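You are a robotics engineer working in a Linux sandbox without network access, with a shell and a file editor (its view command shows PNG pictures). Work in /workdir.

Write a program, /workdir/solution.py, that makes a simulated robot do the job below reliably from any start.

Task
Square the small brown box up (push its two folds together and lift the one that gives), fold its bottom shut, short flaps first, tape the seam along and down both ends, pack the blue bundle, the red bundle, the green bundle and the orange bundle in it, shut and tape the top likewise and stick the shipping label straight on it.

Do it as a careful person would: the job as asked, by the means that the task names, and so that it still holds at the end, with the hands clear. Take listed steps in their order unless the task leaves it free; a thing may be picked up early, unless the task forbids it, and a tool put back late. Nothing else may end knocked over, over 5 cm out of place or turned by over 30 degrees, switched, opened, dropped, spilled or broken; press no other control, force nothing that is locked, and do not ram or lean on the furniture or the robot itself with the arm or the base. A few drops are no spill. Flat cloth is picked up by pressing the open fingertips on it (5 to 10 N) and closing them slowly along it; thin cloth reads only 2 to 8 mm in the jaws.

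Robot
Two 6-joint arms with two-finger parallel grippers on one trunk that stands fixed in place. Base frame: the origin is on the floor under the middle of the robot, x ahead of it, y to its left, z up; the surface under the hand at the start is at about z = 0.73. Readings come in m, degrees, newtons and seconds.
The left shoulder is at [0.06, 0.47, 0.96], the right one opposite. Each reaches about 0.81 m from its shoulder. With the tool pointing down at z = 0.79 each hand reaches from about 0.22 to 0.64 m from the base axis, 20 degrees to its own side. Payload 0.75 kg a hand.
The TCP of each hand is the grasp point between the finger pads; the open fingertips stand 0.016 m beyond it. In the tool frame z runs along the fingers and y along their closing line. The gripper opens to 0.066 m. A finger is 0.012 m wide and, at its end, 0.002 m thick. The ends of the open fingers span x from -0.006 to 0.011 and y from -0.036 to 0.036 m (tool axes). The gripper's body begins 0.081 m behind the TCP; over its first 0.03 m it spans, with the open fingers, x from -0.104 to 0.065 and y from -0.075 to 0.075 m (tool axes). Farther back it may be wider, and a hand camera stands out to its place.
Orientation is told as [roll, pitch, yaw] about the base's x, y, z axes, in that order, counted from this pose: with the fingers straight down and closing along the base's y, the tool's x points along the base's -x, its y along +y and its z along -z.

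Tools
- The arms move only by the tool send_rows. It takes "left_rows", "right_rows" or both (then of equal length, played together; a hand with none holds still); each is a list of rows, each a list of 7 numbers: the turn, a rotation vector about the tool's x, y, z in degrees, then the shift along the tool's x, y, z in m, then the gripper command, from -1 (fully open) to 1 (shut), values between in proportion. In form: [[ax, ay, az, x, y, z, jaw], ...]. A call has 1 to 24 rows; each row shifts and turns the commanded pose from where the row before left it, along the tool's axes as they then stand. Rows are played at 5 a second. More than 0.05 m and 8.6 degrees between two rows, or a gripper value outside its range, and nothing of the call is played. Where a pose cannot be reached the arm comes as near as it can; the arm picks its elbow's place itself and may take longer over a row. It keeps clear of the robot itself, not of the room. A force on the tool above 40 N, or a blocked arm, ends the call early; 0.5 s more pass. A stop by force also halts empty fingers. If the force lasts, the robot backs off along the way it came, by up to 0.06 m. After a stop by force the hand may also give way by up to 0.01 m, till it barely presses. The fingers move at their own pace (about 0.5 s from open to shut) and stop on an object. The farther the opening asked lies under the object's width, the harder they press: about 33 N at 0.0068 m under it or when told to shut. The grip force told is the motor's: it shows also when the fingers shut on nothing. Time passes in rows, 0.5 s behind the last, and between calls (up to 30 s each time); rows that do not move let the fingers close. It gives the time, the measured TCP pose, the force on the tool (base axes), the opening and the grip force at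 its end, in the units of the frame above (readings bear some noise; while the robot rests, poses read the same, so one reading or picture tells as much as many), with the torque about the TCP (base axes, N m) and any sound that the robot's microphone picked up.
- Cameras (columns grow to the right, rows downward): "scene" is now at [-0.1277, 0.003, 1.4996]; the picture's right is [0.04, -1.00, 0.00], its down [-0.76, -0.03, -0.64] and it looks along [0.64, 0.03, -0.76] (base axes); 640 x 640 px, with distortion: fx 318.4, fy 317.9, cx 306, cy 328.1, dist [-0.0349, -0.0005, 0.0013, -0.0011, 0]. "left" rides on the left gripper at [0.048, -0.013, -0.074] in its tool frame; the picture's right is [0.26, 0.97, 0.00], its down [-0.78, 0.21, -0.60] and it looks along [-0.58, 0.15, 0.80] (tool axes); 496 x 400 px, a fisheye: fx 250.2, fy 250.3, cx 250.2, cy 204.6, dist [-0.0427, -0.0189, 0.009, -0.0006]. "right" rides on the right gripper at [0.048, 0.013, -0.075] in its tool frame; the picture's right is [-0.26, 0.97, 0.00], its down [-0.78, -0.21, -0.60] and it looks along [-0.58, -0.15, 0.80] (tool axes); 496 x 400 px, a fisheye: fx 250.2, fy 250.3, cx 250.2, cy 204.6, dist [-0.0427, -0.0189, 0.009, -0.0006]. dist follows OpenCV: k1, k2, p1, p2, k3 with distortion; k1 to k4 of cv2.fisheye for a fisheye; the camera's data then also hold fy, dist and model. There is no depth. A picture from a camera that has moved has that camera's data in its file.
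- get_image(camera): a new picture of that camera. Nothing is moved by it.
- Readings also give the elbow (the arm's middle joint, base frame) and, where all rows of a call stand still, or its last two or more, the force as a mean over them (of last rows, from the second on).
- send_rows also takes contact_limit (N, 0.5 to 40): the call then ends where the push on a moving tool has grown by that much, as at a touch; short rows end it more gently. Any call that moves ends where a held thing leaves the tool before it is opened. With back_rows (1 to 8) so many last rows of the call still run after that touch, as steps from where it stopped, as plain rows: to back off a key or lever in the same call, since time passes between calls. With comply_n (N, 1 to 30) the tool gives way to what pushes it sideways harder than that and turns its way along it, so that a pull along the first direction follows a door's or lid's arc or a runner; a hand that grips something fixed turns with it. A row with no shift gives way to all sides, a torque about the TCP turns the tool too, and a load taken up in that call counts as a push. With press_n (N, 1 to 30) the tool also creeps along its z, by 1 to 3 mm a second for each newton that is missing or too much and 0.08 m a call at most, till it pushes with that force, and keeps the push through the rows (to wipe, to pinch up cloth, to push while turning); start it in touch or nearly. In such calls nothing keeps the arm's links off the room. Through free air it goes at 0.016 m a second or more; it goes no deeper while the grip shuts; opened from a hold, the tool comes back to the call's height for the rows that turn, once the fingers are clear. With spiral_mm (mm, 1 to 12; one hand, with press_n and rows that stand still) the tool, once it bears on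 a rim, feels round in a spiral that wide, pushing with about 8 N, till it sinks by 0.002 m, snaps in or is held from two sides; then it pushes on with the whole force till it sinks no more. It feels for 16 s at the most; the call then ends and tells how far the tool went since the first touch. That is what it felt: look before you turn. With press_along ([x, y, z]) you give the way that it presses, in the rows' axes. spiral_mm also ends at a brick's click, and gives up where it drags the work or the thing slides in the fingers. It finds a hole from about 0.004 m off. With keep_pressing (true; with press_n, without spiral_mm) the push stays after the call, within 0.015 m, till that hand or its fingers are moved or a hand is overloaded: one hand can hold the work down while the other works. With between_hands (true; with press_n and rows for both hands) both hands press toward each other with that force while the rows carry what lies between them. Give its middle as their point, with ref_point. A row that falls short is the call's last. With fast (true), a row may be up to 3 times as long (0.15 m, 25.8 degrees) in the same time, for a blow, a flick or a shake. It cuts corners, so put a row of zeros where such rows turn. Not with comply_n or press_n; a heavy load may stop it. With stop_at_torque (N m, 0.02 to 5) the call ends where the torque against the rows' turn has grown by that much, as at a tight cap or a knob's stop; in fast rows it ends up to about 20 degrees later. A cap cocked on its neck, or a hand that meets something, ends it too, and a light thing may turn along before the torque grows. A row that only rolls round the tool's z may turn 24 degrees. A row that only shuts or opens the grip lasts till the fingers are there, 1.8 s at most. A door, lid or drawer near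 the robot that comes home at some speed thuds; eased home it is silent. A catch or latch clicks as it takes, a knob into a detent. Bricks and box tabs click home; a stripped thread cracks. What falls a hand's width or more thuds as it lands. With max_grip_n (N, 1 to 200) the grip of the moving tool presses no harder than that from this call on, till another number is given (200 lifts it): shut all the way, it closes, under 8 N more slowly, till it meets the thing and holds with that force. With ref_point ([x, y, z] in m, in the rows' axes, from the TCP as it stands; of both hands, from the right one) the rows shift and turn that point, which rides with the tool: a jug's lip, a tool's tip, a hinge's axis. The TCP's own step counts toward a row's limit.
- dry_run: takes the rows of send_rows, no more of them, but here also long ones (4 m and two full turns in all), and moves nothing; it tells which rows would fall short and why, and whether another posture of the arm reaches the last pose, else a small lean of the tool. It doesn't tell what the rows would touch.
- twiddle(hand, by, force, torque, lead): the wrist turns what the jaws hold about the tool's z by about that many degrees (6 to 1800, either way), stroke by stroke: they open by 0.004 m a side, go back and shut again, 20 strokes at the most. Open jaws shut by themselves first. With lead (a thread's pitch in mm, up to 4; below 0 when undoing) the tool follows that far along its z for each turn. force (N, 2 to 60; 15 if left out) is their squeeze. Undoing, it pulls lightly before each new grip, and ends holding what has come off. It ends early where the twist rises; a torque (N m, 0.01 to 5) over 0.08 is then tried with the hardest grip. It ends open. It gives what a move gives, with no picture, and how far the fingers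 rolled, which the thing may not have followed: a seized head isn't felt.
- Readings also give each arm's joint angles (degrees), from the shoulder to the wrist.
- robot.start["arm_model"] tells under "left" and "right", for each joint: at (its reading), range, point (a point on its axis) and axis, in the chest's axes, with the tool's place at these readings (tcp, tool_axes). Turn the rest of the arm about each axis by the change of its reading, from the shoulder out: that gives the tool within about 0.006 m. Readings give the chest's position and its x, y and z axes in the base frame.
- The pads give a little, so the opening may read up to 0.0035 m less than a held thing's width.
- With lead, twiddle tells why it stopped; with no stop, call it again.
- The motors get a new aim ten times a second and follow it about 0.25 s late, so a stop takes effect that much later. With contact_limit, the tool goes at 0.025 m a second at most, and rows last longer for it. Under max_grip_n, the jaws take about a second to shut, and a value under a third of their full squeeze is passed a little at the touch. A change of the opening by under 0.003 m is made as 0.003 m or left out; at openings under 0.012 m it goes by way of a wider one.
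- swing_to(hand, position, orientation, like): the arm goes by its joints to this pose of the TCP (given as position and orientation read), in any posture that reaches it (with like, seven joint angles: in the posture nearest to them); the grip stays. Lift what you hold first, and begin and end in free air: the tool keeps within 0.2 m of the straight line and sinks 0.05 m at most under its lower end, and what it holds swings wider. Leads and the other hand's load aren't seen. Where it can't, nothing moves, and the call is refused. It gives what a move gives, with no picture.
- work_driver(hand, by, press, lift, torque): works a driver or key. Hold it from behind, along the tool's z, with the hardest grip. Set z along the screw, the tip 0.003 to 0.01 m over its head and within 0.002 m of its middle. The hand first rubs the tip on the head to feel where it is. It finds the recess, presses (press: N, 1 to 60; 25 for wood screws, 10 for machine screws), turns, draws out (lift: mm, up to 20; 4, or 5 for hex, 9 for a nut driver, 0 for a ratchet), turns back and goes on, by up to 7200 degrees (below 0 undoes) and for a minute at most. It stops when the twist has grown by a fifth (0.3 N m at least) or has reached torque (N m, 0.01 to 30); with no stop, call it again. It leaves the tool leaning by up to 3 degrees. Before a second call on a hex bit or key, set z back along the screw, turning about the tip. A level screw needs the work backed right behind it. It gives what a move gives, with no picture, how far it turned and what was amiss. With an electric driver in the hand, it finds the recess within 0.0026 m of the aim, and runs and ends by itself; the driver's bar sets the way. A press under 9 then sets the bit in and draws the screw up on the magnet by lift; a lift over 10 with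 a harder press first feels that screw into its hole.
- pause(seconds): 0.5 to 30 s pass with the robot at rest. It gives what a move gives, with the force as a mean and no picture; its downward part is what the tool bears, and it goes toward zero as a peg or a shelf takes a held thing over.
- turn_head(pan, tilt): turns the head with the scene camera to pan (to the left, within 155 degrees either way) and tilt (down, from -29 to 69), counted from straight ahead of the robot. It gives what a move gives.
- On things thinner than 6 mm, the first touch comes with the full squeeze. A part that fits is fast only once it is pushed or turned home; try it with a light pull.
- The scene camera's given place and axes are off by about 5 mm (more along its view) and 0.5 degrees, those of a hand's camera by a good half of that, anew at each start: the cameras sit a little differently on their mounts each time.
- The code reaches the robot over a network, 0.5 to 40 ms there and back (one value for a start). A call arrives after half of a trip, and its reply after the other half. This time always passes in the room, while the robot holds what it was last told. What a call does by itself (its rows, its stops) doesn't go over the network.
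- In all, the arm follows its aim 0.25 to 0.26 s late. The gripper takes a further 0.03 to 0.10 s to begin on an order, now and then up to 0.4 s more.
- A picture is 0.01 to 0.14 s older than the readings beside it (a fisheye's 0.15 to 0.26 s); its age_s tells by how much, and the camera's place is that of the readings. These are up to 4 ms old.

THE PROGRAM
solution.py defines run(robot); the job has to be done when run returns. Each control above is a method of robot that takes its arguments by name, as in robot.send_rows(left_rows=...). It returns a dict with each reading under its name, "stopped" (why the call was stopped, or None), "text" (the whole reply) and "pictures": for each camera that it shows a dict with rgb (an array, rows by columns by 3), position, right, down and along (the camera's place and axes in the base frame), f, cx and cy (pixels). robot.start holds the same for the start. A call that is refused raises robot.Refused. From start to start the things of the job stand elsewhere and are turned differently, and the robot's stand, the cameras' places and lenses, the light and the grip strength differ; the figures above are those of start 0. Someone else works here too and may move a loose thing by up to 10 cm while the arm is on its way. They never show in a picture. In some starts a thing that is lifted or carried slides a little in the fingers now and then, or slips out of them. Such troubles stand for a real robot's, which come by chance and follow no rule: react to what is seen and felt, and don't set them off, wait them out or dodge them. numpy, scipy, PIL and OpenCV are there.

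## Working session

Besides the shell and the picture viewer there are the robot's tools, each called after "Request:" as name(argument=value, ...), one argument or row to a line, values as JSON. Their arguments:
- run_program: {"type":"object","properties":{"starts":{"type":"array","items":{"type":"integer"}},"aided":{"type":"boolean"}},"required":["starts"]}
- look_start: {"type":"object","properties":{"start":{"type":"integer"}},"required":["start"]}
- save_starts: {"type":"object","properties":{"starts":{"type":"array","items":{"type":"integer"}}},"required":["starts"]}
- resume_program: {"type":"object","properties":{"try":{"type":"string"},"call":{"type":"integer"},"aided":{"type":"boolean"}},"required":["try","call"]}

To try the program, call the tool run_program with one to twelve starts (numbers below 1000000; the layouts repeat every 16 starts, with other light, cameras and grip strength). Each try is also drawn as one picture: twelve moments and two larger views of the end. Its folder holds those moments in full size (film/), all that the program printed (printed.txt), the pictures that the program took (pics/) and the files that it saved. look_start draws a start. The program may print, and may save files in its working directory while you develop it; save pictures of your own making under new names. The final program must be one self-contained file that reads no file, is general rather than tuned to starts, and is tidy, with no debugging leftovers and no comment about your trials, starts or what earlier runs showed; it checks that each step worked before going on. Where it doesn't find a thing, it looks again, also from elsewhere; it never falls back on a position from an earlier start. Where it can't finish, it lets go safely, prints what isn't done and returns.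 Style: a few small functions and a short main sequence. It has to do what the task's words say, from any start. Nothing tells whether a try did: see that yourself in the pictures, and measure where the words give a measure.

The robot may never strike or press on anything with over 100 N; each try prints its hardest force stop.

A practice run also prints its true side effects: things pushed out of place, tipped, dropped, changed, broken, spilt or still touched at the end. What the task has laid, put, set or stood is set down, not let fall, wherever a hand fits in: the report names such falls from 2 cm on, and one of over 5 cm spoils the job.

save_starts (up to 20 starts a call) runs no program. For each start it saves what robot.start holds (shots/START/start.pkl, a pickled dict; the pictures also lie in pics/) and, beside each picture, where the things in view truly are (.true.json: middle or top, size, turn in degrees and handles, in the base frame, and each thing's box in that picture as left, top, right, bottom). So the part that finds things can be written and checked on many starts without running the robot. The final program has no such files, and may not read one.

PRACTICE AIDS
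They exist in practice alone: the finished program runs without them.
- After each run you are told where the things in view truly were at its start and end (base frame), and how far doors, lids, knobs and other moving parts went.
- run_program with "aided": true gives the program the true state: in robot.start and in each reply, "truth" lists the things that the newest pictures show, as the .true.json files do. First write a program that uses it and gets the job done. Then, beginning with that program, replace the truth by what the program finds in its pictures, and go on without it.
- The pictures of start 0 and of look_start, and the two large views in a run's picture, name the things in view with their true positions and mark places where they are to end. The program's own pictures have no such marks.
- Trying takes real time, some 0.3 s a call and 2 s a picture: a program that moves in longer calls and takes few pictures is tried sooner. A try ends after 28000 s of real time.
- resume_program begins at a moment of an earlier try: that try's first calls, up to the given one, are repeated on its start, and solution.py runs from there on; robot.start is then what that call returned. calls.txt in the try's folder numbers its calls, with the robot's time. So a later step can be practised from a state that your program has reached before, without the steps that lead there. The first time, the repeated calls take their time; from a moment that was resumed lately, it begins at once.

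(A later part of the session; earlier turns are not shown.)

```bash
cd /workdir; cat dev/steps.py; cat dev/dev2.py; cat dev/devtools.py; cat dev/build.sh
```

```text
TABLE, CARD, FLAP = 0.73, 0.0035, 0.082
HALF = np.array([0.11, 0.0825, 0.061])
SHORT, LONG = 0, 1
LID = HALF[2] + CARD / 2
ROLLER, ROLLER_RADIUS = np.array([0.140, -0.050, 0]), 0.0115


def flap_point(kind, side, angle, out, along_hinge=0.0, lift=CARD / 2):
    """A point of an upper flap's outer face in the box's frame, this far out from its hinge."""
    a, n = np.radians(angle), side * np.eye(3)[kind]
    hinge = n * (HALF[kind] + CARD / 2) + Z * (0.061 if kind == LONG else 0.057) + along_hinge * np.eye(3)[1 - kind]
    return hinge + out * (Z * np.cos(a) - n * np.sin(a)) + lift * (n * np.cos(a) + Z * np.sin(a))


def tip(p, R):
    return pose(np.asarray(p, float) - 0.016 * R[:, 2], R)


def leaning(toward, deg):
    """The fingers' direction when the hand leans this far from upright toward a level direction."""
    return -unit(toward) * np.sin(np.radians(deg)) - Z * np.cos(np.radians(deg))


def jaw_for(opening):
    return float(np.clip(1 - opening / 0.033, -1, 1))


def easiest(h, ways, enough=10):
    """The first of these ways that leaves the arm's joints enough room, or else the roomiest."""
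    tried = []
    for way in ways:
        tried.append((branch(h, way)[0], way))
        if tried[-1][0] >= enough:
            break
    return max(tried, key=lambda t: t[0])[1]


def on_flap(box, kind, side, angle, lean, opening, out, flip=1, aside=0, along_hinge=0.0):
    """The tool with the pad of its outer finger on a flap."""
    n = side * box[:3, kind]
    R = rot(n, aside) @ aim(leaning(n, lean), y=n * flip)
    return pose(at(box, flap_point(kind, side, angle, out, along_hinge)) - R @ [0.003, flip * opening / 2, 0.016], R)


def flap_way(h, box, kind, side, steps, along_hinge=0.0):
    def way(flip, aside):
        poses = [on_flap(box, kind, side, *step, flip, aside, along_hinge) for step in steps]
        return [shifted(poses[0], 0.05 * Z)] + poses
    return easiest(h, (way(flip, aside) for aside in (0, 10, -10, 20, -20, 30, -30) for flip in (1, -1)))


def park(rig, *hands):
    for h in hands or HANDS:
        rig.travel(h, PARKED)


def rise(rig, height, *hands):
    rig.relax(*hands)
    rig.move(speed=0.08, **{h: shifted(rig.goal(h), height * Z) for h in hands})


def fold(rig, box, kind, sides, steps):
    """Folds flaps in, each with the hand that it is given to."""
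    ways = {h: flap_way(h, box, kind, side, steps) for h, side in sides.items()}
    rig.grip(**{h: jaw_for(steps[0][2]) for h in ways})
    for h, way in ways.items():
        rig.enter(h, way)
    for i, (angle, _, opening, _) in enumerate(steps, 1):
        for h, side in sides.items():
            rig.arm[h].jaw = jaw_for(opening)
            rig.arm[h].load = FLAP_FORCE[kind] * np.clip(angle / 15, 0, 1) * leaning(side * box[:3, kind], 90 - angle)
        rig.move(speed=0.05, **{h: way[i] for h, way in ways.items()})
        note(rig, str(angle) + str([np.round(rig.arm[h].trim, 1) for h in ways]))
        if angle < 80:
            rig.insist(*ways, gain=0.5)
    return ways


FLAP_FORCE = (4.5, 7.0)
LONG_FOLD = [(a, lean, 0.034, 0.06) for a, lean in ((-10, 15), (3, 20), (10, 23), (18, 26), (28, 28), (38, 32), (50, 36), (62, 40))] + [
    (70, 40, 0.025, 0.056), (80, 38, 0.016, 0.052), (88, 36, 0.012, 0.05), (97, 36, 0.012, 0.05)]


def gun_at(box, x, z, tilt):
    """The gun with its roller over the seam, x from the middle and z over the lid, leaning ahead by tilt."""
    R = rot(Y, tilt) @ np.column_stack([-Z, -X, Y])
    return box @ pose([x, 0, LID + z] - R @ ROLLER, R)


def resting(x, y, az, tilt, depth, lift=0.0):
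    """The box on the table, its upper end tilted toward the robot; depth is from its middle to its lower end."""
    t = np.radians(tilt)
    return pose([x, y, TABLE + lift + (HALF[1] + CARD) * abs(np.sin(t)) + depth * np.cos(t)], rot(Z, az) @ rot(X, -tilt))


def carry(rig, way, grips, squeeze=0.0, speed=0.12):
    """Takes the box through the poses of the way, with the hands on it where the grips tell."""
    for A, B in zip(way, way[1:]):
        for h in HANDS:
            rig.arm[h].load = squeeze * SIDE[h] * B[:3, 0]
        if rig.move(speed=speed, **{h: [blend(A, B, s) @ grips[h] for s in np.linspace(0, 1, 7)[1:]] for h in HANDS}):
            raise Failed("the box met something")
        note(rig)


def heading(T):
    return np.degrees(np.arctan2(T[1, 0], T[0, 0]))


def hook(h, spot, lean, flip, aside):
    """The outer finger's pad on an end wall, the inner finger beyond that wall's edge."""
    n = -SIDE[h] * X
    R = rot(X, aside) @ aim(leaning(n, lean), y=n * flip)
    return pose(n * (HALF[0] + CARD) + [0, *spot] - R @ [0.003, flip * 0.033, 0.016], R)


def squeeze_along(rig, way, choices, jaw, force):
    """Holds the box between the hands by its end walls and takes it through the poses of the way."""
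    def course(h, G):
        beside = shifted(G, -0.02 * SIDE[h] * X)
        return [shifted(way[0] @ beside, 0.06 * Z), way[0] @ beside] + [B @ G for B in way] + [way[-1] @ beside, shifted(way[-1] @ beside, 0.08 * Z)]
    ways = {h: easiest(h, (course(h, G) for G in choices(h))) for h in HANDS}
    rig.grip(left=jaw, right=jaw)
    for h in HANDS:
        rig.enter(h, ways[h])
    rig.move(**{h: w[1] for h, w in ways.items()})
    rig.settle(*HANDS)
    rig.move(speed=0.03, **{h: w[2] for h, w in ways.items()})
    carry(rig, way[:1] + way, {h: inv(way[0]) @ w[2] for h, w in ways.items()}, force)
    rig.relax(*HANDS)
    rig.move(speed=0.04, **{h: w[-2] for h, w in ways.items()})
    rig.move(**{h: w[-1] for h, w in ways.items()})


def slide_shut_box(rig, box, goal):
    way = [box] + [shifted(blend(box, goal, s), 0.004 * Z) for s in (0, 0.5, 1)] + [goal]
    squeeze_along(rig, way, lambda h: (hook(h, (0, LID - 0.022), 32, flip, aside) for aside in (0, -12, 12, -24) for flip in (1, -1)), -1, 7)


def lay_down(rig, box, x):
    """Lays the box on its side, the taped end away from the robot."""
    way = [resting(box[0, 3] + (x - box[0, 3]) * s, box[1, 3], heading(box), -90 * s, 0.143, 0.015) for s in np.linspace(0, 1, 4)]
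    way = [box] + way + [shifted(way[-1], -0.015 * Z)]
    squeeze_along(rig, way, lambda h: (hook(h, (0.058, 0.02), 54, flip, -55) for flip in (-SIDE[h], SIDE[h])), -1, 10)
    return way[-1] @ pose(R=rot(X, 180))


def pinch(h, lean):
    """The fingers on either face of a short flap, the hand leaning away from the robot by this much."""
    return pose([-SIDE[h] * (HALF[0] + CARD / 2), 0, 0.123], rot(X, lean) @ aim(-Z, x=Y))


def stand_up(rig, box, depth, goal):
    """Takes the lying box by its short flaps and stands it on its far end, with a new grip half way."""
    x, y = (box[:2, 3] + goal[:2, 3]) / 2
    half = resting(max(x, 0.42), y, 90, 45, depth)
    first = [box, shifted(box, 0.01 * Z), resting(box[0, 3], y, 90, 68, depth, 0.01), shifted(half, 0.01 * Z), half]
    second = [half, shifted(half, 0.01 * Z), resting((x + goal[0, 3]) / 2, y, 90, 22, depth, 0.01), resting(*goal[:2, 3], 90, 0, depth, 0.012), shifted(goal, 0.012 * Z), goal]
    grips = {h: pinch(h, 45) for h in HANDS}
    rig.grip(left=-1, right=-1)
    for h in HANDS:
        rig.enter(h, [box @ grips[h] @ pose([0, 0, -0.08])] + [B @ grips[h] for B in first])
    rig.move(speed=0.06, **{h: box @ grips[h] for h in HANDS})
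    rig.grip(left=1, right=1)
    carry(rig, first, grips)
    for h in HANDS:
        grips[h] = pinch(h, -10)
        rig.grip(**{h: 0.3})
        rig.move(**{h: half @ grips[h]})
        rig.grip(**{h: 1})
    carry(rig, second, grips)
    rig.grip(left=0, right=0)
    rise(rig, 0.045, *HANDS)

def locate(r,expect=None,cam='scene'):
    "true box as an upright frame with X to the left"
    if expect is not None and type(r.robot).__name__=='Fake': return expect
    B,th=box_truth(truth(r,cam)); x=B[:3,0]*np.sign(B[1,0]) ; x[2]=0
    return pose(B[:3,3],aim(Z,x=x))
def note(r,tag=''):
    try: boxshow(r,tag)
    except Exception as e: print(tag,'no box',e)
def roller(r,box,tag=''):
    t=truth(r)
    if 'red tape gun' in t:
        G=inv(box)@r.pose('right')@gun_held(r,t); print('      roller',np.round((at(G,ROLLER)-[0,0,LID])*1000),'tilt',round(np.degrees(np.arctan2(-G[0,0],-G[2,0]))),end='') if 0 else None
        tag+=f" roller {np.round((at(G,ROLLER)-[0,0,LID])*1000)} tilt {np.degrees(np.arctan2(-G[0,0],-G[2,0])):.0f}"
    try: boxshow(r,tag,None)
    except Exception as e: print(tag,'no box')
def take_gun(r):
    r.grip(right=-1); r.swing('right',P([0.40,-0.50,0.95])); r.settle('right'); G=gun_lying(truth(r,'right'))
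    T=G@pose([-.046,-.017,-.004],rot(Y,-42)@rot(Z,180)@DOWN)
    r.swing('right',shifted(T,[0,0,0.07]),np.array([0,20,140,160,40,0])); r.move(right=T,speed=0.06); r.settle('right')
    r.grip(right=1); r.move(right=shifted(T,[0,0,0.07]),speed=0.05); r.call('pause',seconds=1); H=gun_held(r,truth(r,'right'))
    r.move(right=shifted(T,[0.03,0,0.28])); return G,H

_note=note
def note(r,tag=''): _note(r,tag.split('[')[0])

import pickle, os, time, sys, builtins, glob
np.set_printoptions(precision=4, suppress=True, linewidth=200)
def print(*a):
    with open('out.txt', 'a') as f: builtins.print(*a, file=f)
_call, _play = Rig.call, Rig.play
def _dump(self):
    e = getattr(self, '_entry', None)
    if e is None: return
    e['arm'] = {h: dict(self.arm[h].__dict__) for h in HANDS}
    e['mem'] = pickle.dumps(getattr(self, 'mem', None))
    with open('log.pkl', 'ab') as f: pickle.dump(e, f)
    self._entry = None
def _logged(self, name, **args):
    _dump(self)
    reply = _call(self, name, **args)
    self.n = getattr(self, 'n', 0) + 1
    e = dict(n=self.n, name=name, args=args, read={k: v for k, v in self.read.items() if k not in ('pictures', 'arm_model')})
    if name == 'get_image': e['pic'] = reply['pictures'][args['camera']]; e['camera'] = args['camera']
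    self._entry = e
    if reply['stopped']: print('   STOP', self.n, reply['stopped'][:95])
    if 'sound' in reply.get('text', '') or 'heard' in reply.get('text', ''): print('   SOUND', self.n, [l for l in reply['text'].split('\n') if 'sound' in l or 'heard' in l])
    for l in reply.get('text', '').split('\n'):
        if 'out of reach' in l or 'leant' in l or 'slid' in l: print('   NOTE', self.n, l.replace('approached as far as the arm can','')[:150])
    if not ((reply['stopped'] or 'out of reach' in reply['text']) and name == 'send_rows'): _dump(self)
    return reply
def _played(self, *a, **k):
    out = _play(self, *a, **k); _dump(self); return out
Rig.call, Rig.play = _logged, _played
def show(r, tag='', hands=HANDS):
    for h in hands:
        T = r.pose(h); e = np.round((T[:3,3]-r.goal(h)[:3,3])*1000).astype(int)
        print(f"[{getattr(r,'n',0)}] {tag} {h[0]} p={np.round(T[:3,3],3)} err={e} {gap(T,r.goal(h))[1]:.1f}d F={np.round(r.force(h)).astype(int)} o={r.opening(h)} q={np.round(r.joints(h)).astype(int)}")
def truth(r, look='scene'):
    if look: r.picture(look)
    return {t['name'].replace('small brown box ', ''): t for t in r.read.get('truth', [])}
def brief(t):
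    a = sorted((''.join(w[0] for w in k.split()[:2]).replace('bb','Bb').replace('bt','Bt').replace('bw','Bw'), round(v['now'])) for k, v in t.items() if 'now' in v)
    print('   truth', ' '.join(f'{k}{v}' for k, v in a), [(v['centre'], v['yaw'], v.get('tilt')) for k, v in t.items() if k == 'small brown box'])
def P(p, o=(0, 0, 0)): return pose(p, rpy(o))
def tip(p, R): return pose(np.asarray(p, float) - 0.016 * R[:, 2], R)
def resume(robot, run, n):
    r = Rig(robot)
    f = open(glob.glob(f'/workdir/runs/{run}*/log.pkl')[0], 'rb')
    while True:
        e = pickle.load(f)
        with open('log.pkl', 'ab') as g: pickle.dump({k: v for k, v in e.items() if k != 'pic'}, g)
        if e['n'] == n: break
    for h in HANDS: r.arm[h].__dict__.update(e['arm'][h]); r.arm[h].told_jaw=r.arm[h].jaw; r.arm[h].lead=(r.arm[h].load,r.arm[h].trim)
    r.n, r.mem = n, pickle.loads(e['mem'])
    r.read = {**e['read'], **robot.start}
    return r
def begin(robot):
    r = Rig(robot)
    for h in HANDS: r.swing(h, P([0.33, -0.33 * SIDE[h], 1.05]))
    return r
def lean(h, a, b=0):
    s = SIDE[h]; return rot(Y, b) @ aim([0, s*np.sin(np.radians(a)), -np.cos(np.radians(a))], x=[0, -s, 0])
def camera_at(h, c, target, up=Z):
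    s=SIDE[h]
    C=pose([0.048,0.013*s,-0.0745], Rot.from_matrix(np.array([[-0.26*s,0.97,0],[-0.78,-0.21*s,-0.6],[-0.58,-0.15*s,0.8]]).T).as_matrix())
    a=unit(np.array(target)-c); W=aim(a,y=up)
    return pose(c,W)@inv(C)
def best_camera(r,h,c,target):
    a=unit(np.array(target)-c); u0=unit(np.cross(a,[0.3,0.2,0.9])); best=None
    for k in range(0,360,10):
        T=camera_at(h,np.array(c),target,rot(a,k)@u0)
        for q in postures(h,T):
            m=np.minimum(q-LIMITS[:,0],LIMITS[:,1]-q).min()
            cost=np.abs(q-r.joints(h)).sum()+(1000 if m<8 else 0)
            if best is None or cost<best[0]: best=(cost,T,q)
    return best
def peek(r,h,c,target):
    b=best_camera(r,h,c,target)
    if b is None or b[0]>1000: print('no view',c); return {}
    try: r.swing(h,b[1],b[2])
    except r.robot.Refused as e: print('refused',str(e)[:100]); return {}
    r.settle(h); r.call('pause',seconds=0.5); return truth(r,h)
ROLLER=np.array([0.140,-0.050,0])
def gun_lying(t):
    g=t['red tape gun']; return pose(g['centre'],rot(Z,g['yaw'])@rot(Y,g['tilt']))
def gun_held(r,t,sign=-1):
    if type(r.robot).__name__=='Fake': return np.array([[.7141,0,.7,.0292],[0,-1,0,-.016],[.7,0,-.7141,.0302],[0,0,0,1]])
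    g=t['red tape gun']; T=r.pose('right'); y=sign*T[:3,1]; d=np.array(g['centre'])-g['handles'][0]
    x=unit(d-y*(d@y)); return inv(T)@pose(g['centre'],np.column_stack([x,y,np.cross(x,y)]))
def gun_at(p,t,tilt):
    "gun pose with the roller axis at p, travelling along t, leaning by tilt towards t"
    t=unit(t); k=np.cross(Z,t); R=rot(k,tilt)@np.column_stack([-Z,-t,k])
    return pose(np.array(p)-R@ROLLER,R)
def gunshow(r,tag='',cam='scene'):
    t=truth(r,cam)
    if 'red tape gun' not in t: print(tag,'no gun'); return t
    G=r.pose('right')@gun_held(r,t); g=t['red tape gun']
    e=np.round((r.pose('right')[:3,3]-r.goal('right')[:3,3])*1000).astype(int)
    print(f"[{r.n}] {tag} roller={np.round(at(G,ROLLER),3)} nose={np.round(G[:3,0],2)} err={e} F={np.round(r.force('right')).astype(int)} o={r.opening('right')}", [ (k,v['centre'],v.get('size')) for k,v in t.items() if 'tape' in k and 'gun' not in k or 'strip' in k])
    return t
def box_truth(t):
    th=t['left wall']['now'] if 'left wall' in t else t['right wall']['now'] if 'right wall' in t else 180-t['back wall']['now']
    c,s=np.cos(np.radians(th)),np.sin(np.radians(th)); d=np.array([-c,s,0]); o=np.array([s,c,0])
    W={'front':np.array([0,-.08425,0]),'back':np.array([-.165*c,-.0825+.165*s+.00175,0]),'left':np.array([.11,-.0825,0])+.0825*d+.00175*o,'right':np.array([-.11,-.0825,0])+.0825*d-.00175*o}
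    A=[];Q=[]
    for k,v in t.items():
        w=k.split()
        if k=='small brown box': A.append(W['front']); Q.append(v['centre'])
        elif w[0] in W and w[-1]=='wall': A.append(W[w[0]]); Q.append(v['centre'])
        elif w[0] in W and w[-1]=='flap': A.append(W[w[0]]+Z*(1 if w[1]=='top' else -1)*(.061 if w[0] in ('front','back') else .057)); Q.append(v['pivot'])
    A,Q=np.array(A),np.array(Q); R=Rot.align_vectors(Q-Q.mean(0),A-A.mean(0))[0].as_matrix()
    return pose(Q.mean(0)+R@([-.0825*c,0,0]-A.mean(0)),R),th
def boxshow(r,tag='',cam='scene'):
    t=truth(r,cam); B,th=box_truth(t)
    a=sorted((''.join(w[0] for w in k.split()[:2]).replace('bb','Bb').replace('bt','Bt'), round(v['now'])) for k, v in t.items() if 'flap' in k)
    print(f"[{r.n}] {tag} box={np.round(B[:3,3],3)} az={np.degrees(np.arctan2(B[1,0],B[0,0])):.0f} Z={np.round(B[:3,2],2)} th={th}",' '.join(f'{k}{v}' for k,v in a),'|',*[f"{h[0]}{np.round((r.pose(h)[:3,3]-r.goal(h)[:3,3])*1000).astype(int)}" for h in HANDS])
    return B,th,t
def carry(r,B0,way,grips,**k):
    dense=[along([B0]+way,s) for s in np.linspace(0,len(way),8*len(way)+1)[1:]]
    return r.move(**{h:[T@G for T in dense] for h,G in grips.items()},**k)
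def push(B,kind,side,end,ang,lean,flip,out=0.06,hinge=0.0,aside=0):
    n=side*B[:3,kind]; R=rot(n,aside)@aim(-n*np.sin(np.radians(lean))-Z*np.cos(np.radians(lean)),x=-n*flip)
    return tip(at(B,flap_point(kind,side,end,ang,out,hinge)),R)
def best(h,ways,near=None):
    return max(ways,key=lambda w:min(branch(h,w)[0],10))
def park(r,*hands):
    for h in hands or HANDS: r.swing(h,P([0.33, -0.33 * SIDE[h], 1.07]),np.array([27,-11,104,0,87,27]))
def padpush(B,kind,side,end,ang,lean,flip,half,out=0.065,hinge=0.0,aside=0,deep=0.0):
    n=side*B[:3,kind]; R=rot(n,aside)@aim(-n*np.sin(np.radians(lean))-Z*np.cos(np.radians(lean)),y=n*flip)
    return pose(at(B,flap_point(kind,side,end,ang,out,hinge,CARD/2-deep))-R@[0.003,flip*half,0.016],R)
#!/bin/bash
# usage: build.sh part1 part2 ... (names in dev/)
cd /workdir/dev; cat $(for p in "$@"; do echo $p.py; done) > ../solution.py; python3 -m py_compile ../solution.py
```

```bash
cd /workdir
cat dev/e30.py; cat dev/fake.py; cat dev/cam.py; cat dev/see.py; cat dev/crop.py; cat dev/off.py; cat runs/056_start15/out.txt | tail -30
```

```text
def lying(r,expect):
    if type(r.robot).__name__=='Fake': return expect
    B,th=box_truth(truth(r)); x=B[:3,0]*np.sign(B[1,0]); z=B[:3,2]*-np.sign(B[0,2]); return pose(B[:3,3],aim(z,x=x))
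def run(robot):
    r = resume(robot,'054',412); box=lying(r,resting(.458,-.029,86,90,.0645))
    goal=resting(.36,.04,90,0,.0645); stand_up(r,box,.0645,goal); park(r); note(r)
    for c in ([.30,.30,1.0],[.5,.3,1.0]):
        r.swing('left',P(c,(0,-20,0))); r.settle('left'); t=truth(r,'left')
    print([v for k,v in t.items() if 'bundle' in k])
# kinematic dry run of solution.py: python3 dev/fake.py [run n | start]
import sys, os, pickle, glob, runpy, copy, numpy as np
os.makedirs('/tmp/fake',exist_ok=True); os.chdir('/tmp/fake')
for f in ('out.txt','log.pkl'):
    if os.path.exists(f): os.remove(f)
G=runpy.run_path('/workdir/solution.py')
class Fake:
    class Refused(Exception): pass
    def __init__(s):
        if len(sys.argv)>2:
            f=open(glob.glob(f'/workdir/runs/{sys.argv[1]}*/log.pkl')[0],'rb'); s.pics={}; seen={'red tape gun':dict(name='red tape gun',centre=[.45,-.493,.759],yaw=5,tilt=0,handles=[[.36,-.5,.759]])}
            while True:
                e=pickle.load(f)
                if 'pic' in e: s.pics[e['camera']]=e['pic']
                for t in e['read'].get('truth',[]):
                    if 'box' not in t['name']: seen[t['name']]=t
                if e['n']==int(sys.argv[2]): break
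            s.start=dict(e['read']); s.start['truth']=[t for t in s.start['truth'] if 'box' in t['name']]+list(seen.values()); s.T={h:e['arm'][h]['told'] for h in G['HANDS']}
            s.pics={**pickle.load(open('/workdir/shots/1/start.pkl','rb'))['pictures'],**s.pics}
        else:
            import json
            s.start=pickle.load(open(f'/workdir/shots/{sys.argv[1]}/start.pkl','rb')); s.pics=s.start['pictures']
            d=json.load(open(glob.glob(f'/workdir/shots/{sys.argv[1]}/pics/*scene.true.json')[0])); s.start['truth']=d if isinstance(d,list) else d['things']
            s.T={h:G['pose'](s.start[h+'_position'],G['rpy'](s.start[h+'_orientation'])) for h in G['HANDS']}
        s.r=dict(s.start); s.t=0; s.calls=0
    def out(s):
        s.calls+=1
        for h,T in s.T.items():
            s.r[h+'_position']=T[:3,3].tolist(); s.r[h+'_orientation']=G['angles'](T[:3,:3]).tolist()
        return {**s.r,'stopped':None,'text':'','pictures':s.pics}
    def joints(s,h,near):
        P=G['postures'](h,s.T[h])
        if not P: print('UNREACHABLE',s.calls,h,s.T[h][:3,3]); return
        q=min(P,key=lambda q:np.abs(q-near).sum()); L=G['LIMITS']
        if (q<L[:,0]).any() or (q>L[:,1]).any(): print('LIMIT',s.calls,h,np.round(q))
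        s.r[h+'_joint angles']=np.insert(q,2,0).tolist(); return q
    def send_rows(s,**a):
        for h in s.T:
            for row in a.get(h+'_rows',[]):
                if np.linalg.norm(row[:3])>8.6 and not (abs(row[0])+abs(row[1])<1e-6) or np.linalg.norm(row[3:6])>0.05: print('LONG ROW',s.calls,h,np.round(row,3))
                s.T[h]=s.T[h]@G['pose'](row[3:6],G['Rot'].from_rotvec(np.radians(row[:3])).as_matrix())
                q0=np.delete(s.r[h+'_joint angles'],2); q=s.joints(h,q0)
                if q is not None and np.abs(q-q0).max()>25: print('JUMP',s.calls,h,np.round(q0),np.round(q))
                s.r[h+'_opening']=0.033*(1-row[6])
        s.t+=0.5+0.2*max(len(a.get(h+'_rows',[])) for h in s.T)
        return s.out()
    def swing_to(s,hand,position,orientation,like):
        s.T[hand]=G['pose'](position,G['rpy'](orientation)); s.joints(hand,np.delete(like,2)); s.t+=2; return s.out()
    def get_image(s,camera): return s.out()
    def dry_run(s,**a): return {'text':'','stopped':None}
    def pause(s,seconds): s.t+=seconds; return s.out()
    def turn_head(s,pan,tilt): return s.out()
f=Fake(); G['run'](f); print('dry ok: calls',f.calls,'time',round(f.t))


class View:
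    """A picture with its camera."""

    def __init__(self, shot, place=None):
        self.rgb = shot["rgb"]
        self.fisheye = shot["model"] == "fisheye"
        self.K = np.array([[shot["f"], 0, shot["cx"]], [0, shot["fy"], shot["cy"]], [0, 0, 1]])
        self.dist = np.array(shot["dist"], float)
        axes = Rot.from_matrix(np.column_stack([shot["right"], shot["down"], shot["along"]])).as_matrix()
        self.T = pose(shot["position"], axes) if place is None else place

    def pixels(self, points, T=None):
        c = at(inv(self.T if T is None else T), points)
        k = self.dist
        if self.fisheye:
            r = np.hypot(c[..., 0], c[..., 1]) + 1e-12
            t = np.minimum(np.arctan2(r, c[..., 2]), 1.45)
            s = t * (1 + k[0] * t ** 2 + k[1] * t ** 4 + k[2] * t ** 6 + k[3] * t ** 8) / r
            x, y = c[..., 0] * s, c[..., 1] * s
        else:
            depth = np.maximum(c[..., 2], 0.5 * np.hypot(c[..., 0], c[..., 1]))
            u, v = c[..., 0] / depth, c[..., 1] / depth
            r = u * u + v * v
            s = 1 + k[0] * r + k[1] * r * r + k[4] * r ** 3
            x = u * s + 2 * k[2] * u * v + k[3] * (r + 2 * u * u)
            y = v * s + k[2] * (r + 2 * v * v) + 2 * k[3] * u * v
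        return np.stack([x * self.K[0, 0] + self.K[0, 2], y * self.K[1, 1] + self.K[1, 2]], -1)

    def rays(self, pixels):
        undistort = cv2.fisheye.undistortPoints if self.fisheye else cv2.undistortPoints
        flat = undistort(np.asarray(pixels, float).reshape(-1, 1, 2), self.K, self.dist).reshape(-1, 2)
        d = np.column_stack([flat, np.ones(len(flat))]) @ self.T[:3, :3].T
        return d / np.linalg.norm(d, axis=1, keepdims=True)

    def on_plane(self, pixels, point, normal=Z):
        d, o = self.rays(pixels), self.T[:3, 3]
        return o + d * (np.dot(np.asarray(point) - o, normal) / (d @ normal))[:, None]
exec(open('/workdir/dev/off.py').read())
import sys, argparse
a=argparse.ArgumentParser(); a.add_argument('run'); a.add_argument('-n',default=None); a.add_argument('-c',type=int,default=4); a.add_argument('-s',type=float,default=0.8); a.add_argument('-l',type=int,default=12); a.add_argument('-k',default=None); a.add_argument('-z',type=float,default=1.6)
a=a.parse_args()
L=[e for e in load(a.run) if 'pic' in e and (a.k is None or e['camera'] in a.k)]
if a.n: L=[e for e in L if e['n'] in eval(a.n)]
ims=[]
for e in L[-a.l:]:
    v=View(e['pic'])
    if e['camera']=='scene':
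        c=v.pixels(np.array([.42,-.03,.86])); s=a.z
        im=cv2.warpAffine(v.rgb,np.array([[s,0,248-s*c[0]],[0,s,200-s*c[1]]]),(496,400),flags=cv2.INTER_CUBIC)
    else: im=np.ascontiguousarray(v.rgb[::-1,::-1])
    cv2.putText(im,f"{e['n']}{e['camera'][0]}",(3,16),0,0.6,(0,255,0),2); ims.append(im)
if ims: sheet(ims,a.c,scale=a.s)
# crop.py run "n,n,n" x y z halfwidth_m [cols] : zoom on a world point in logged pictures
exec(open('/workdir/dev/off.py').read())
import sys
L={e['n']:e for e in load(sys.argv[1]) if 'pic' in e}
p=np.array(eval(sys.argv[3])); hw=float(sys.argv[4]); ims=[]; S=int(sys.argv[6]) if len(sys.argv)>6 else 400
ns=[n for n in L if L[n]['camera']==sys.argv[2]] if sys.argv[2] in ('scene','left','right') else eval('['+sys.argv[2]+']')
for n in [n for n in ns if n in L]:
    v=View(L[n]['pic']); o=v.T[:3,3]; a=unit(p-o); R=aim(a,y=-Z); d=np.linalg.norm(p-o)
    g=np.linspace(-hw,hw,S); P=o+(a*d+g[None,:,None]*R[:,0]+g[:,None,None]*R[:,1])
    px=v.pixels(P).astype(np.float32); im=cv2.remap(v.rgb,px[...,0],px[...,1],cv2.INTER_CUBIC)
    cv2.putText(im,f"{n}{L[n]['camera'][0]}",(3,16),0,0.6,(0,255,0),2); ims.append(im)
sheet(ims,int(sys.argv[5]) if len(sys.argv)>5 else 4)
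# offline helpers
for _p in ['base','motion','box','cam']: exec(open(f'/workdir/dev/{_p}.py').read())
import pickle, glob
from PIL import Image
np.set_printoptions(precision=4, suppress=True, linewidth=200)
def load(run):
    f=open(glob.glob(f'/workdir/runs/{run}*/log.pkl')[0],'rb'); L=[]
    while True:
        try: L.append(pickle.load(f))
        except EOFError: return L
def sheet(ims,cols=3,out='/tmp/m.png',scale=1):
    ims=[Image.fromarray(np.ascontiguousarray(i)) for i in ims]
    ims=[i.resize((int(i.width*scale),int(i.height*scale)),Image.LANCZOS) for i in ims] if scale!=1 else ims
    w=max(i.width for i in ims);h=max(i.height for i in ims)
    W=Image.new('RGB',(w*min(cols,len(ims)),h*((len(ims)+cols-1)//cols)))
    for k,i in enumerate(ims): W.paste(i,((k%cols)*w,(k//cols)*h))
    W.save(out)
def draw(v,segs,im=None,col=(0,255,0),T=None,up=1):
    if im is None: im=cv2.resize(v.rgb,None,fx=up,fy=up,interpolation=cv2.INTER_CUBIC)
    for a,b in segs:
        px=v.pixels(np.linspace(a,b,20),T)
        cv2.polylines(im,[np.round(((px+0.5)*up-0.5)*16).astype(np.int32)],False,col,1,cv2.LINE_AA,4)
    return im
def flat_segs(c):
    x,y=c
    S=[]
    def rect(x0,x1,y0,y1,z): 
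        p=[(x+x0,y+y0,z),(x+x1,y+y0,z),(x+x1,y+y1,z),(x+x0,y+y1,z)]
        S.extend((p[i],p[(i+1)%4]) for i in range(4))
    rect(-.143,.143,-.275,-.055,.743); rect(-.139,.139,-.055,.11,.742)
    S.append(((x-.061,y-.275,.743),(x-.061,y-.055,.743))); S.append(((x+.061,y-.275,.743),(x+.061,y-.055,.743)))
    return S
[427]  box=[ 0.458 -0.03   0.826] az=86 Z=[-1.    0.07  0.  ] th=87.7 Bb90 Bt1 fb90 ft1 lb91 lt-2 rt1 | l[ 0 -6  6] r[ 0  2 -3]
[429]  box=[0.448 0.004 0.844] az=89 Z=[-0.92  0.01  0.4 ] th=87.7 Bt1 fb90 ft1 lb90 lt-2 rb90 rt1 | l[-1 -6  6] r[-7  5 -1]
[431]  box=[0.405 0.007 0.849] az=88 Z=[-0.68  0.01  0.73] th=87.7 Bt1 ft1 lb90 lt-2 rb90 rt1 | l[ 1 -3  3] r[-9  8 -1]
[433]  box=[0.406 0.006 0.839] az=88 Z=[-0.68  0.01  0.74] th=87.7 Bt1 ft1 lb90 lt-2 rb90 rt2 | l[ 1 -3  4] r[-8  8 -1]
[445]  box=[0.419 0.005 0.842] az=85 Z=[-0.67  0.05  0.74] th=87.7 Bt1 ft1 lb90 lt2 rb90 rt-4 | l[-4 -4  2] r[-3  4 -1]
[447]  box=[0.376 0.005 0.829] az=85 Z=[-0.31  0.04  0.95] th=87.7 Bt1 ft1 lb90 lt2 rb90 rt-3 | l[-4 -6  5] r[-5  6  1]
[449]  box=[0.346 0.038 0.806] az=85 Z=[0.08 0.04 1.  ] th=87.7 Bb90 Bt1 fb90 ft1 lb90 lt2 rt-3 | l[-1 -5  2] r[-7  6  1]
[451]  box=[0.345 0.038 0.806] az=86 Z=[0.09 0.05 0.99] th=87.7 Bb90 Bt1 fb90 ft1 lb90 lt2 rt-3 | l[-1 -5  2] r[-6  6  1]
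[453]  box=[0.35  0.037 0.8  ] az=86 Z=[0.07 0.01 1.  ] th=87.7 Bb90 Bt1 fb90 ft1 lb90 lt0 rt0 | l[ 1 -7 12] r[-3  4  3]
   NOTE 454 left hand out of reach, : row 1 (row 1: the arm can't take that pose from this posture; short by 0.0 m and 3.0 degrees)
[461]  box=[0.349 0.038 0.792] az=85 Z=[ 0. -0.  1.] th=87.7 Bt1 ft1 lb90 lt-1 rt1 | l[0 0 0] r[0 1 1]
[{'name': 'blue bundle', 'centre': [0.291, 0.351, 0.78], 'size': [0.147, 0.037, 0.1], 'yaw': -101.0, 'tilt': 0, 'foot_top_z': [0.73, 0.83]}, {'name': 'red bundle', 'centre': [0.401, 0.338, 0.78], 'size': [0.147, 0.037, 0.1], 'yaw': -85.0, 'tilt': 0, 'foot_top_z': [0.73, 0.83]}, {'name': 'green bundle', 'centre': [0.484, 0.33, 0.78], 'size': [0.147, 0.037, 0.1], 'yaw': -79.0, 'tilt': 0, 'foot_top_z': [0.73, 0.83]}, {'name': 'orange bundle', 'centre': [0.586, 0.354, 0.78], 'size': [0.147, 0.037, 0.1], 'yaw': 112.0, 'tilt': 0, 'foot_top_z': [0.73, 0.83]}]
```

```bash
cd /workdir; for f in e6 e7 turn_ok e18 e23 e24 e25 e26 e27; do echo "#### $f"; cat dev/$f.py; done
```

```text
#### e6
HK=lambda h: np.array([0.003,-SIDE[h]*0.033,0.016])
def hook(h, p, a=14):
    s=SIDE[h]; R=rpy([s*a,0,0])
    return pose(np.array(p)-R@HK(h),R)
def run(robot):
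    r = begin(robot)
    x=0.425; yl=0.132; yr=-0.253
    r.move(left=hook('left',[x,yl+0.008,0.9],10), right=hook('right',[x,yr-0.02,0.85],14))
    r.move(left=hook('left',[x,yl+0.008,0.76],10), right=hook('right',[x,yr-0.02,0.76]),speed=0.1); r.settle(*HANDS)
    r.move(left=hook('left',[x,yl+0.008,0.735],10),speed=0.03); r.move(left=hook('left',[x,yl-0.012,0.735],12),speed=0.03); show(r)
    yl-=0.012; yr-=0.012
    r.move(left=hook('left',[x,yl+0.006,0.724],14), right=hook('right',[x,yr-0.008,0.724]),speed=0.02); show(r,'table')
    z0={h:at(r.pose(h),HK(h))[2] for h in HANDS}; print(z0); brief(truth(r))
    for zl,zr in [(0.003,0.009),(0.0015,0.007),(0.004,0.007),(0.002,0.010)]:
        zl+=z0['left']; zr+=z0['right']
        r.move(left=hook('left',[x,yl+0.006,zl]), right=hook('right',[x,yr-0.006,zr]),speed=0.03); r.settle(*HANDS,within=0.001); show(r,'at')
        for d in [0.002,0.015,0.03,0.045]:
            r.move(left=hook('left',[x-0.6*d,yl-d,zl]), right=hook('right',[x-0.5*d,yr+d,zr]),speed=0.03)
            t=truth(r); 
            if d==0.015: r.picture('left'); r.picture('right')
            if t['left wall']['now']>2.05: brief(t); show(r); 
            if t['left wall']['now']>4: break
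        print(zl,zr,t['left wall']['now']); show(r)
        r.move(right=shifted(r.goal('right'),[0,0,0.012]),speed=0.02); t=truth(r); brief(t); show(r)
        r.picture('right')
        if t['left wall']['now']>4: break
        r.move(right=shifted(r.goal('right'),[0,0,-0.012]),speed=0.02)
        r.move(left=hook('left',[x,yl+0.006,zl]), right=hook('right',[x,yr-0.006,zr]),speed=0.03)
#### e7
def hook(h, p, a=14, half=0.033):
    s=SIDE[h]; R=rpy([s*a,0,0])
    return pose(np.array(p)-R@np.array([0.003,-s*half,0.016]),R)
def walls(t): return t['left wall']['now'] if 'left wall' in t else 180-t['back wall']['now']
def run(robot):
    r = resume(robot,'014',105)
    x=0.425; yl=0.120; yr=-0.265; zl=0.7316; zr=0.7404
    def go(th,push,roll,half=0.033,rr=14,dz=0,left=True):
        c,s=np.cos(np.radians(th)),np.sin(np.radians(th))
        r.arm['left'].jaw=1-2*half/0.033
        r.move(left=hook('left',[x-0.6*push,yl-push,zl-0.004],roll,half) if left else r.goal('left'), right=hook('right',[x-0.5*push,yr+push+0.165*(1-c),zr+0.165*s-dz],rr),speed=0.04)
        t=truth(r); print(th,walls(t)); brief(t); show(r)
    go(64,0.008,36,0); go(72,0.006,42,0); go(80,0.005,42,0,dz=0.010); go(82,0.003,42,0,dz=0.021); r.picture('right')
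    r.move(left=shifted(r.goal('left'),[0,0.02,0.0]),speed=0.05); brief(truth(r))
    r.move(left=[shifted(r.goal('left'),[0,0.0,0.12]),P([.35,.33,1.0])]); brief(truth(r))
    for th in [90,100,110,120,130,110,90]: go(th,0.0,0,0,dz=0.021,left=False)
    r.move(right=shifted(r.goal('right'),[0,0,0.008]),speed=0.05); brief(truth(r))
    r.move(right=shifted(r.goal('right'),[0,0,0.04]),speed=0.05); brief(truth(r))
    r.call('pause',seconds=10); brief(truth(r))
#### turn_ok
def pinch(h,rel):
    return pose([-SIDE[h]*0.11175,0,-0.139+0.016],rot(X,rel)@np.column_stack([-Y,X,Z]))
def tilted(xe,y,tilt,lift=0,yaw=0):
    R=rot(Y,tilt)@np.column_stack([Y,Z,X]); T=pose(np.array([xe,y,TABLE+lift])-R@[0,-0.086,0.143],R)
    return pose(T[:3,3],rot(Z,yaw)@R)
def push(B,kind,side,end,ang,lean,flip,out=0.06,hinge=0.0):
    n=side*B[:3,kind]; R=aim(-n*np.sin(np.radians(lean))-Z*np.cos(np.radians(lean)),x=-n*flip)
    return tip(at(B,flap_point(kind,side,end,ang,out,hinge)),R)
def fold(r,B,kind,end,steps,sides):
    ways={}
    for h in HANDS:
        def way(flip):
            w=[push(B,kind,sides[h],end,a,l,flip) for a,l in steps]; n=sides[h]*B[:3,kind]
            return [shifted(w[0],0.03*n+0.05*Z),shifted(w[0],0.02*n)]+w
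        ways[h]=max((way(f) for f in (1,-1)),key=lambda w:min(branch(h,w)[0],10))
        r.enter(h,ways[h]); show(r,'',[h])
    r.move(**{h:w[1] for h,w in ways.items()})
    for i in range(2,len(steps)+2):
        r.move(speed=0.06,**{h:w[i] for h,w in ways.items()}); boxshow(r,str(steps[i-2]))
    return ways
def run(robot):
    r = resume(robot,'015',138)
    B,th,t=boxshow(r)
    for h in HANDS: r.arm[h].jaw=-1
    G={h:pinch(h,45) for h in HANDS}
    r.move(right=shifted(r.goal('right'),[0,-0.12,0.03]))
    for h in HANDS:
        r.enter(h,[shifted(B@G[h],[-0.07,0,0.12]),B@G[h]])
    r.move(**{h:B@G[h]@pose([0,0,-0.08]) for h in HANDS}); r.move(speed=0.06,**{h:B@G[h] for h in HANDS})
    r.grip(left=1,right=1); show(r); boxshow(r,'pinched')
    M=tilted(0.48,-0.02,45)
    carry(r,B,[shifted(B,[0,0,0.01]),tilted(0.54,-0.02,22,0.01),tilted(0.48,-0.02,45,0.01),M],G,speed=0.12); boxshow(r,'half')
    for h in HANDS:
        r.grip(**{h:0.3}); G[h]=pinch(h,-10); r.move(**{h:M@G[h]}); r.grip(**{h:1}); boxshow(r,'regrip')
    E=tilted(0.284,-0.05,90,0,45)
    carry(r,M,[shifted(M,[0,0,0.01]),tilted(0.38,-0.03,68,0.01),tilted(0.284,-0.04,90,0.012),shifted(E,[0,0,0.012]),E],G,speed=0.12); boxshow(r,'down'); show(r)
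    r.grip(left=0,right=0); r.move(**{h:shifted(r.goal(h)@pose([0,0,-0.01]),[0,0,0.035]) for h in HANDS})
    r.move(**{h:P([0.33, -0.33 * SIDE[h], 1.07]) for h in HANDS}); r.grip(left=1,right=1)
    B,th,t=boxshow(r,'free')
    w=fold(r,B,SHORT,-1,[(0,45),(30,45),(60,45),(90,40),(115,30),(135,20)],{'left':1,'right':-1})
    r.move(speed=0.08,**{h:[w[h][-2],w[h][-3],w[h][0]] for h in HANDS}); B,th,t=boxshow(r,'free')
#### e18
def run(robot):
    r = resume(robot,'036',204)
    B,th,t=boxshow(r); B=pose([0.358,-0.057,0.873],aim(-Z,x=B[:3,0]))
    K={}
    for h in HANDS:
        s=-SIDE[h]; flip=np.sign(r.goal(h)[:3,1]@B[:3,0])*s
        K[h]=(s,flip,min((0,10,-10,20,-20),key=lambda k:gap(r.goal(h),padpush(B,SHORT,s,-1,155,5,flip,0.0215,aside=k*s))[1]))
    def go(*steps):
        r.move(speed=0.08,**{h:[padpush(B,SHORT,s,-1,a,l,flip,0.0215,aside=k*s) for a,l in steps] for h,(s,flip,k) in K.items()}); boxshow(r,str(steps[-1]))
    r.call('pause',seconds=20); go((140,15),(125,25),(110,35),(90,40),(70,38),(50,35))
    r.move(**{h:shifted(r.goal(h),[0,0,0.07]) for h in HANDS}); park(r)
    B,th,t=boxshow(r); B=pose([*B[:2,3],0.873],aim(-Z,x=B[:3,0]))
    steps=[(-10,15),(5,22),(15,25),(25,28),(40,32),(55,35),(75,40),(93,40),(100,40)]
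    W={}
    for h in HANDS:
        s=-SIDE[h]
        def way(flip,k):
            w=[padpush(B,LONG,s,-1,a,l,flip,0.0215,out=0.055,hinge=0.0,aside=k) for a,l in steps]
            return [shifted(w[0],[0,0,0.05])]+w
        W[h]=best(h,[way(f,k) for k in (0,10,-10,20,-20,30,-30) for f in (1,-1)])
        r.enter(h,W[h]); show(r,'',[h])
    for i in range(1,len(steps)+1):
        r.move(speed=0.04,**{h:W[h][i] for h in HANDS}); boxshow(r,str(steps[i-1]))
    r.call('pause',seconds=20)
    r.move(speed=0.06,**{h:[w[-2],w[-3],w[-4],w[-5],shifted(w[-6],[0,0,0.04])] for h,w in W.items()}); boxshow(r,'free')
    park(r); boxshow(r)
#### e23
def run(robot):
    r = resume(robot,'042',224); want=pose([0.384,-0.087,0.874],rot(Z,141))
    box=locate(r,want)
    fold(r,box,LONG,dict(left=-1,right=1),LONG_FOLD); r.call('pause',seconds=15); rise(r,0.07,*HANDS); park(r); note(r)
    G,H=take_gun(r); box=locate(r,want)
    pts=[(-.16,0.02,-10),(-.16,-.05,-10),(-.11,0,-10),(0,0,-10),(.1,0,45),(.125,0,64),(.125,-.055,64)]
    r.enter('right',[gun_at(box,*p)@inv(H) for p in pts]); H=gun_held(r,truth(r)); r.mem=dict(G=G,H=H,box=box)
    d=box[:3,0]; way=[tip(at(box,[0.085,0,LID+z]),aim(leaning(d,25),x=d)) for z in (0.08,-0.012)]
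    r.grip(left=-1); r.enter('left',way); r.settle('left'); r.move(left=way[1],speed=0.05); note(r)
    def go(*pts,speed=0.04):
        r.move(right=[gun_at(box,*p)@inv(H) for p in pts],speed=speed,spin=20); roller(r,box,str(pts[-1]))
    go((-.15,-.055,-10)); r.settle('right'); go((-.11,-.055,-10)); go((-.11,-.005,-10)); go((-.117,.005,-10),(-.112,.008,-10),(-.10,.006,-10),(-.08,.003,-10),speed=0.02); go((0.0,0.002,-10))
    rise(r,0.06,'left')
    def way(flip,k):
        R=rot(box[:3,1],k)@aim(leaning(-box[:3,1],30),y=flip*box[:3,1])
        return [tip(at(box,[-0.03,-0.06-out,LID+z]),R) for out,z in ((0.03,0.06),(0,0.02),(0,-0.012))]
    w=easiest('left',(way(f,k) for k in (0,10,20) for f in (-1,1))); print(w[0])
    r.move(left=shifted(r.goal('left'),-0.09*box[:3,1])); r.grip(left=1); r.enter('left',w); r.move(left=w[1:],speed=0.05); note(r)
    go((.05,.002,15)); go((.10,.003,45))
#### e24
def run(robot):
    r = resume(robot,'044',288); H=r.mem['H']; box=r.mem['box']; d=box[:3,0]
    def go(*pts,speed=0.04,load=None):
        if load is not None: r.arm['right'].load=box[:3,:3]@[load[0],0,load[1]]
        r.move(right=[gun_at(box,*p)@inv(H) for p in pts],speed=speed,spin=20); roller(r,box,str(pts[-1])+str(load)+str(np.round(r.force('right'))))
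    go((-.128,-.054,-10),load=(9,0),speed=0.008); go((-.128,-.01,-10)); go((-.128,-.008,-10),load=(0,0),speed=0.004)
    go((-.128,.017,-10),(-.104,.017,-10)); go((-.104,.0115,-10),load=(1,-9),speed=0.01)
    go((-.06,.0115,-10)); go((0.0,.0115,-10))
    rise(r,0.05,'left')
    def way(flip,k):
        R=rot(box[:3,1],k)@aim(leaning(-box[:3,1],27),y=flip*box[:3,1])
        return [tip(at(box,[x,-0.07,LID+z]),R) for x,z in ((0.085,0.04),(0.05,0.02),(0.05,0))]
    w=easiest('left',(way(f,k) for k in (10,15,20) for f in (-1,1)))
    r.arm['left'].jaw=0.8; r.move(left=w,speed=0.06); r.arm['left'].load=-14*Z; r.move(left=w[-1]); note(r)
    go((.05,.0115,15)); go((.105,.0115,50)); go((.132,.0115,66)); go((.128,-.01,66),load=(-9,-1),speed=0.02); go((.128,-.055,66))
#### e25
def run(robot):
    r = resume(robot,'045',316); H=r.mem['H']; box=r.mem['box']; d=box[:3,0]
    def go(*pts,speed=0.04,load=None):
        if load is not None: r.arm['right'].load=box[:3,:3]@[load[0],0,load[1]]
        r.move(right=[gun_at(box,*p)@inv(H) for p in pts],speed=speed,spin=20); roller(r,box,str(pts[-1])+str(load)+str(np.round(r.force('right'))))
    go((.128,-.055,58)); go((.132,-.055,50)); go((.138,-.055,42),load=(-5,0)); go((.15,-.055,40),load=(0,0)); go((.17,-.045,40)); go((.18,0.03,30))
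    rise(r,0.06,'left'); 
    for p in ([-.25,0,.0],[-.2,0,.18]):
        peek(r,'left' if p[0]>0 else 'left',at(box,[0.02,0,.25]),at(box,[0.0,0,LID])); break
#### e26
def run(robot):
    r = resume(robot,'046',329); H=r.mem['H']; box=r.mem['box']; G=r.mem['G']
    park(r,'left')
    T=G@inv(H)
    r.move(right=[gun_at(box,.1,.08,10)@inv(H),gun_at(box,-.16,.08,-10)@inv(H)]); show(r,'',['right'])
    r.swing('right',shifted(T,[0.03,0,0.28]),np.array([0,20,140,160,40,0])); r.move(right=shifted(T,[0,0,0.04]))
    r.settle('right'); print(truth(r,'right').get('red tape gun'))
    for z in (0.015,0.008,0.002,-0.004):
        r.move(right=shifted(T,[0,0,z]),speed=0.03); show(r,str(z),['right']); print(truth(r,'right').get('red tape gun'))
    r.grip(right=-1); r.move(right=T@pose([0,0,-0.07]),speed=0.06); print(truth(r,'right').get('red tape gun'),G)
    r.move(right=shifted(r.goal('right'),[0,0,0.15]))
    peek(r,'right',at(box,[-0.26,0,.12]),at(box,[-0.11,0,0.02]))
    park(r,'right')
    peek(r,'left',at(box,[0.25,0,.14]),at(box,[0.11,0,0.02]))
    park(r,'left'); note(r)
#### e27
def run(robot):
    r = resume(robot,'053',387); box=locate(r,resting(.40,-.03,90,0,.143))
    for h in HANDS:
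        for f in (1,-1): print(h,f,(box@hook(h,(0.058,0.02),54,f,-55))[:3,0])
    B=lay_down(r,box,0.45); note(r); show(r)
```

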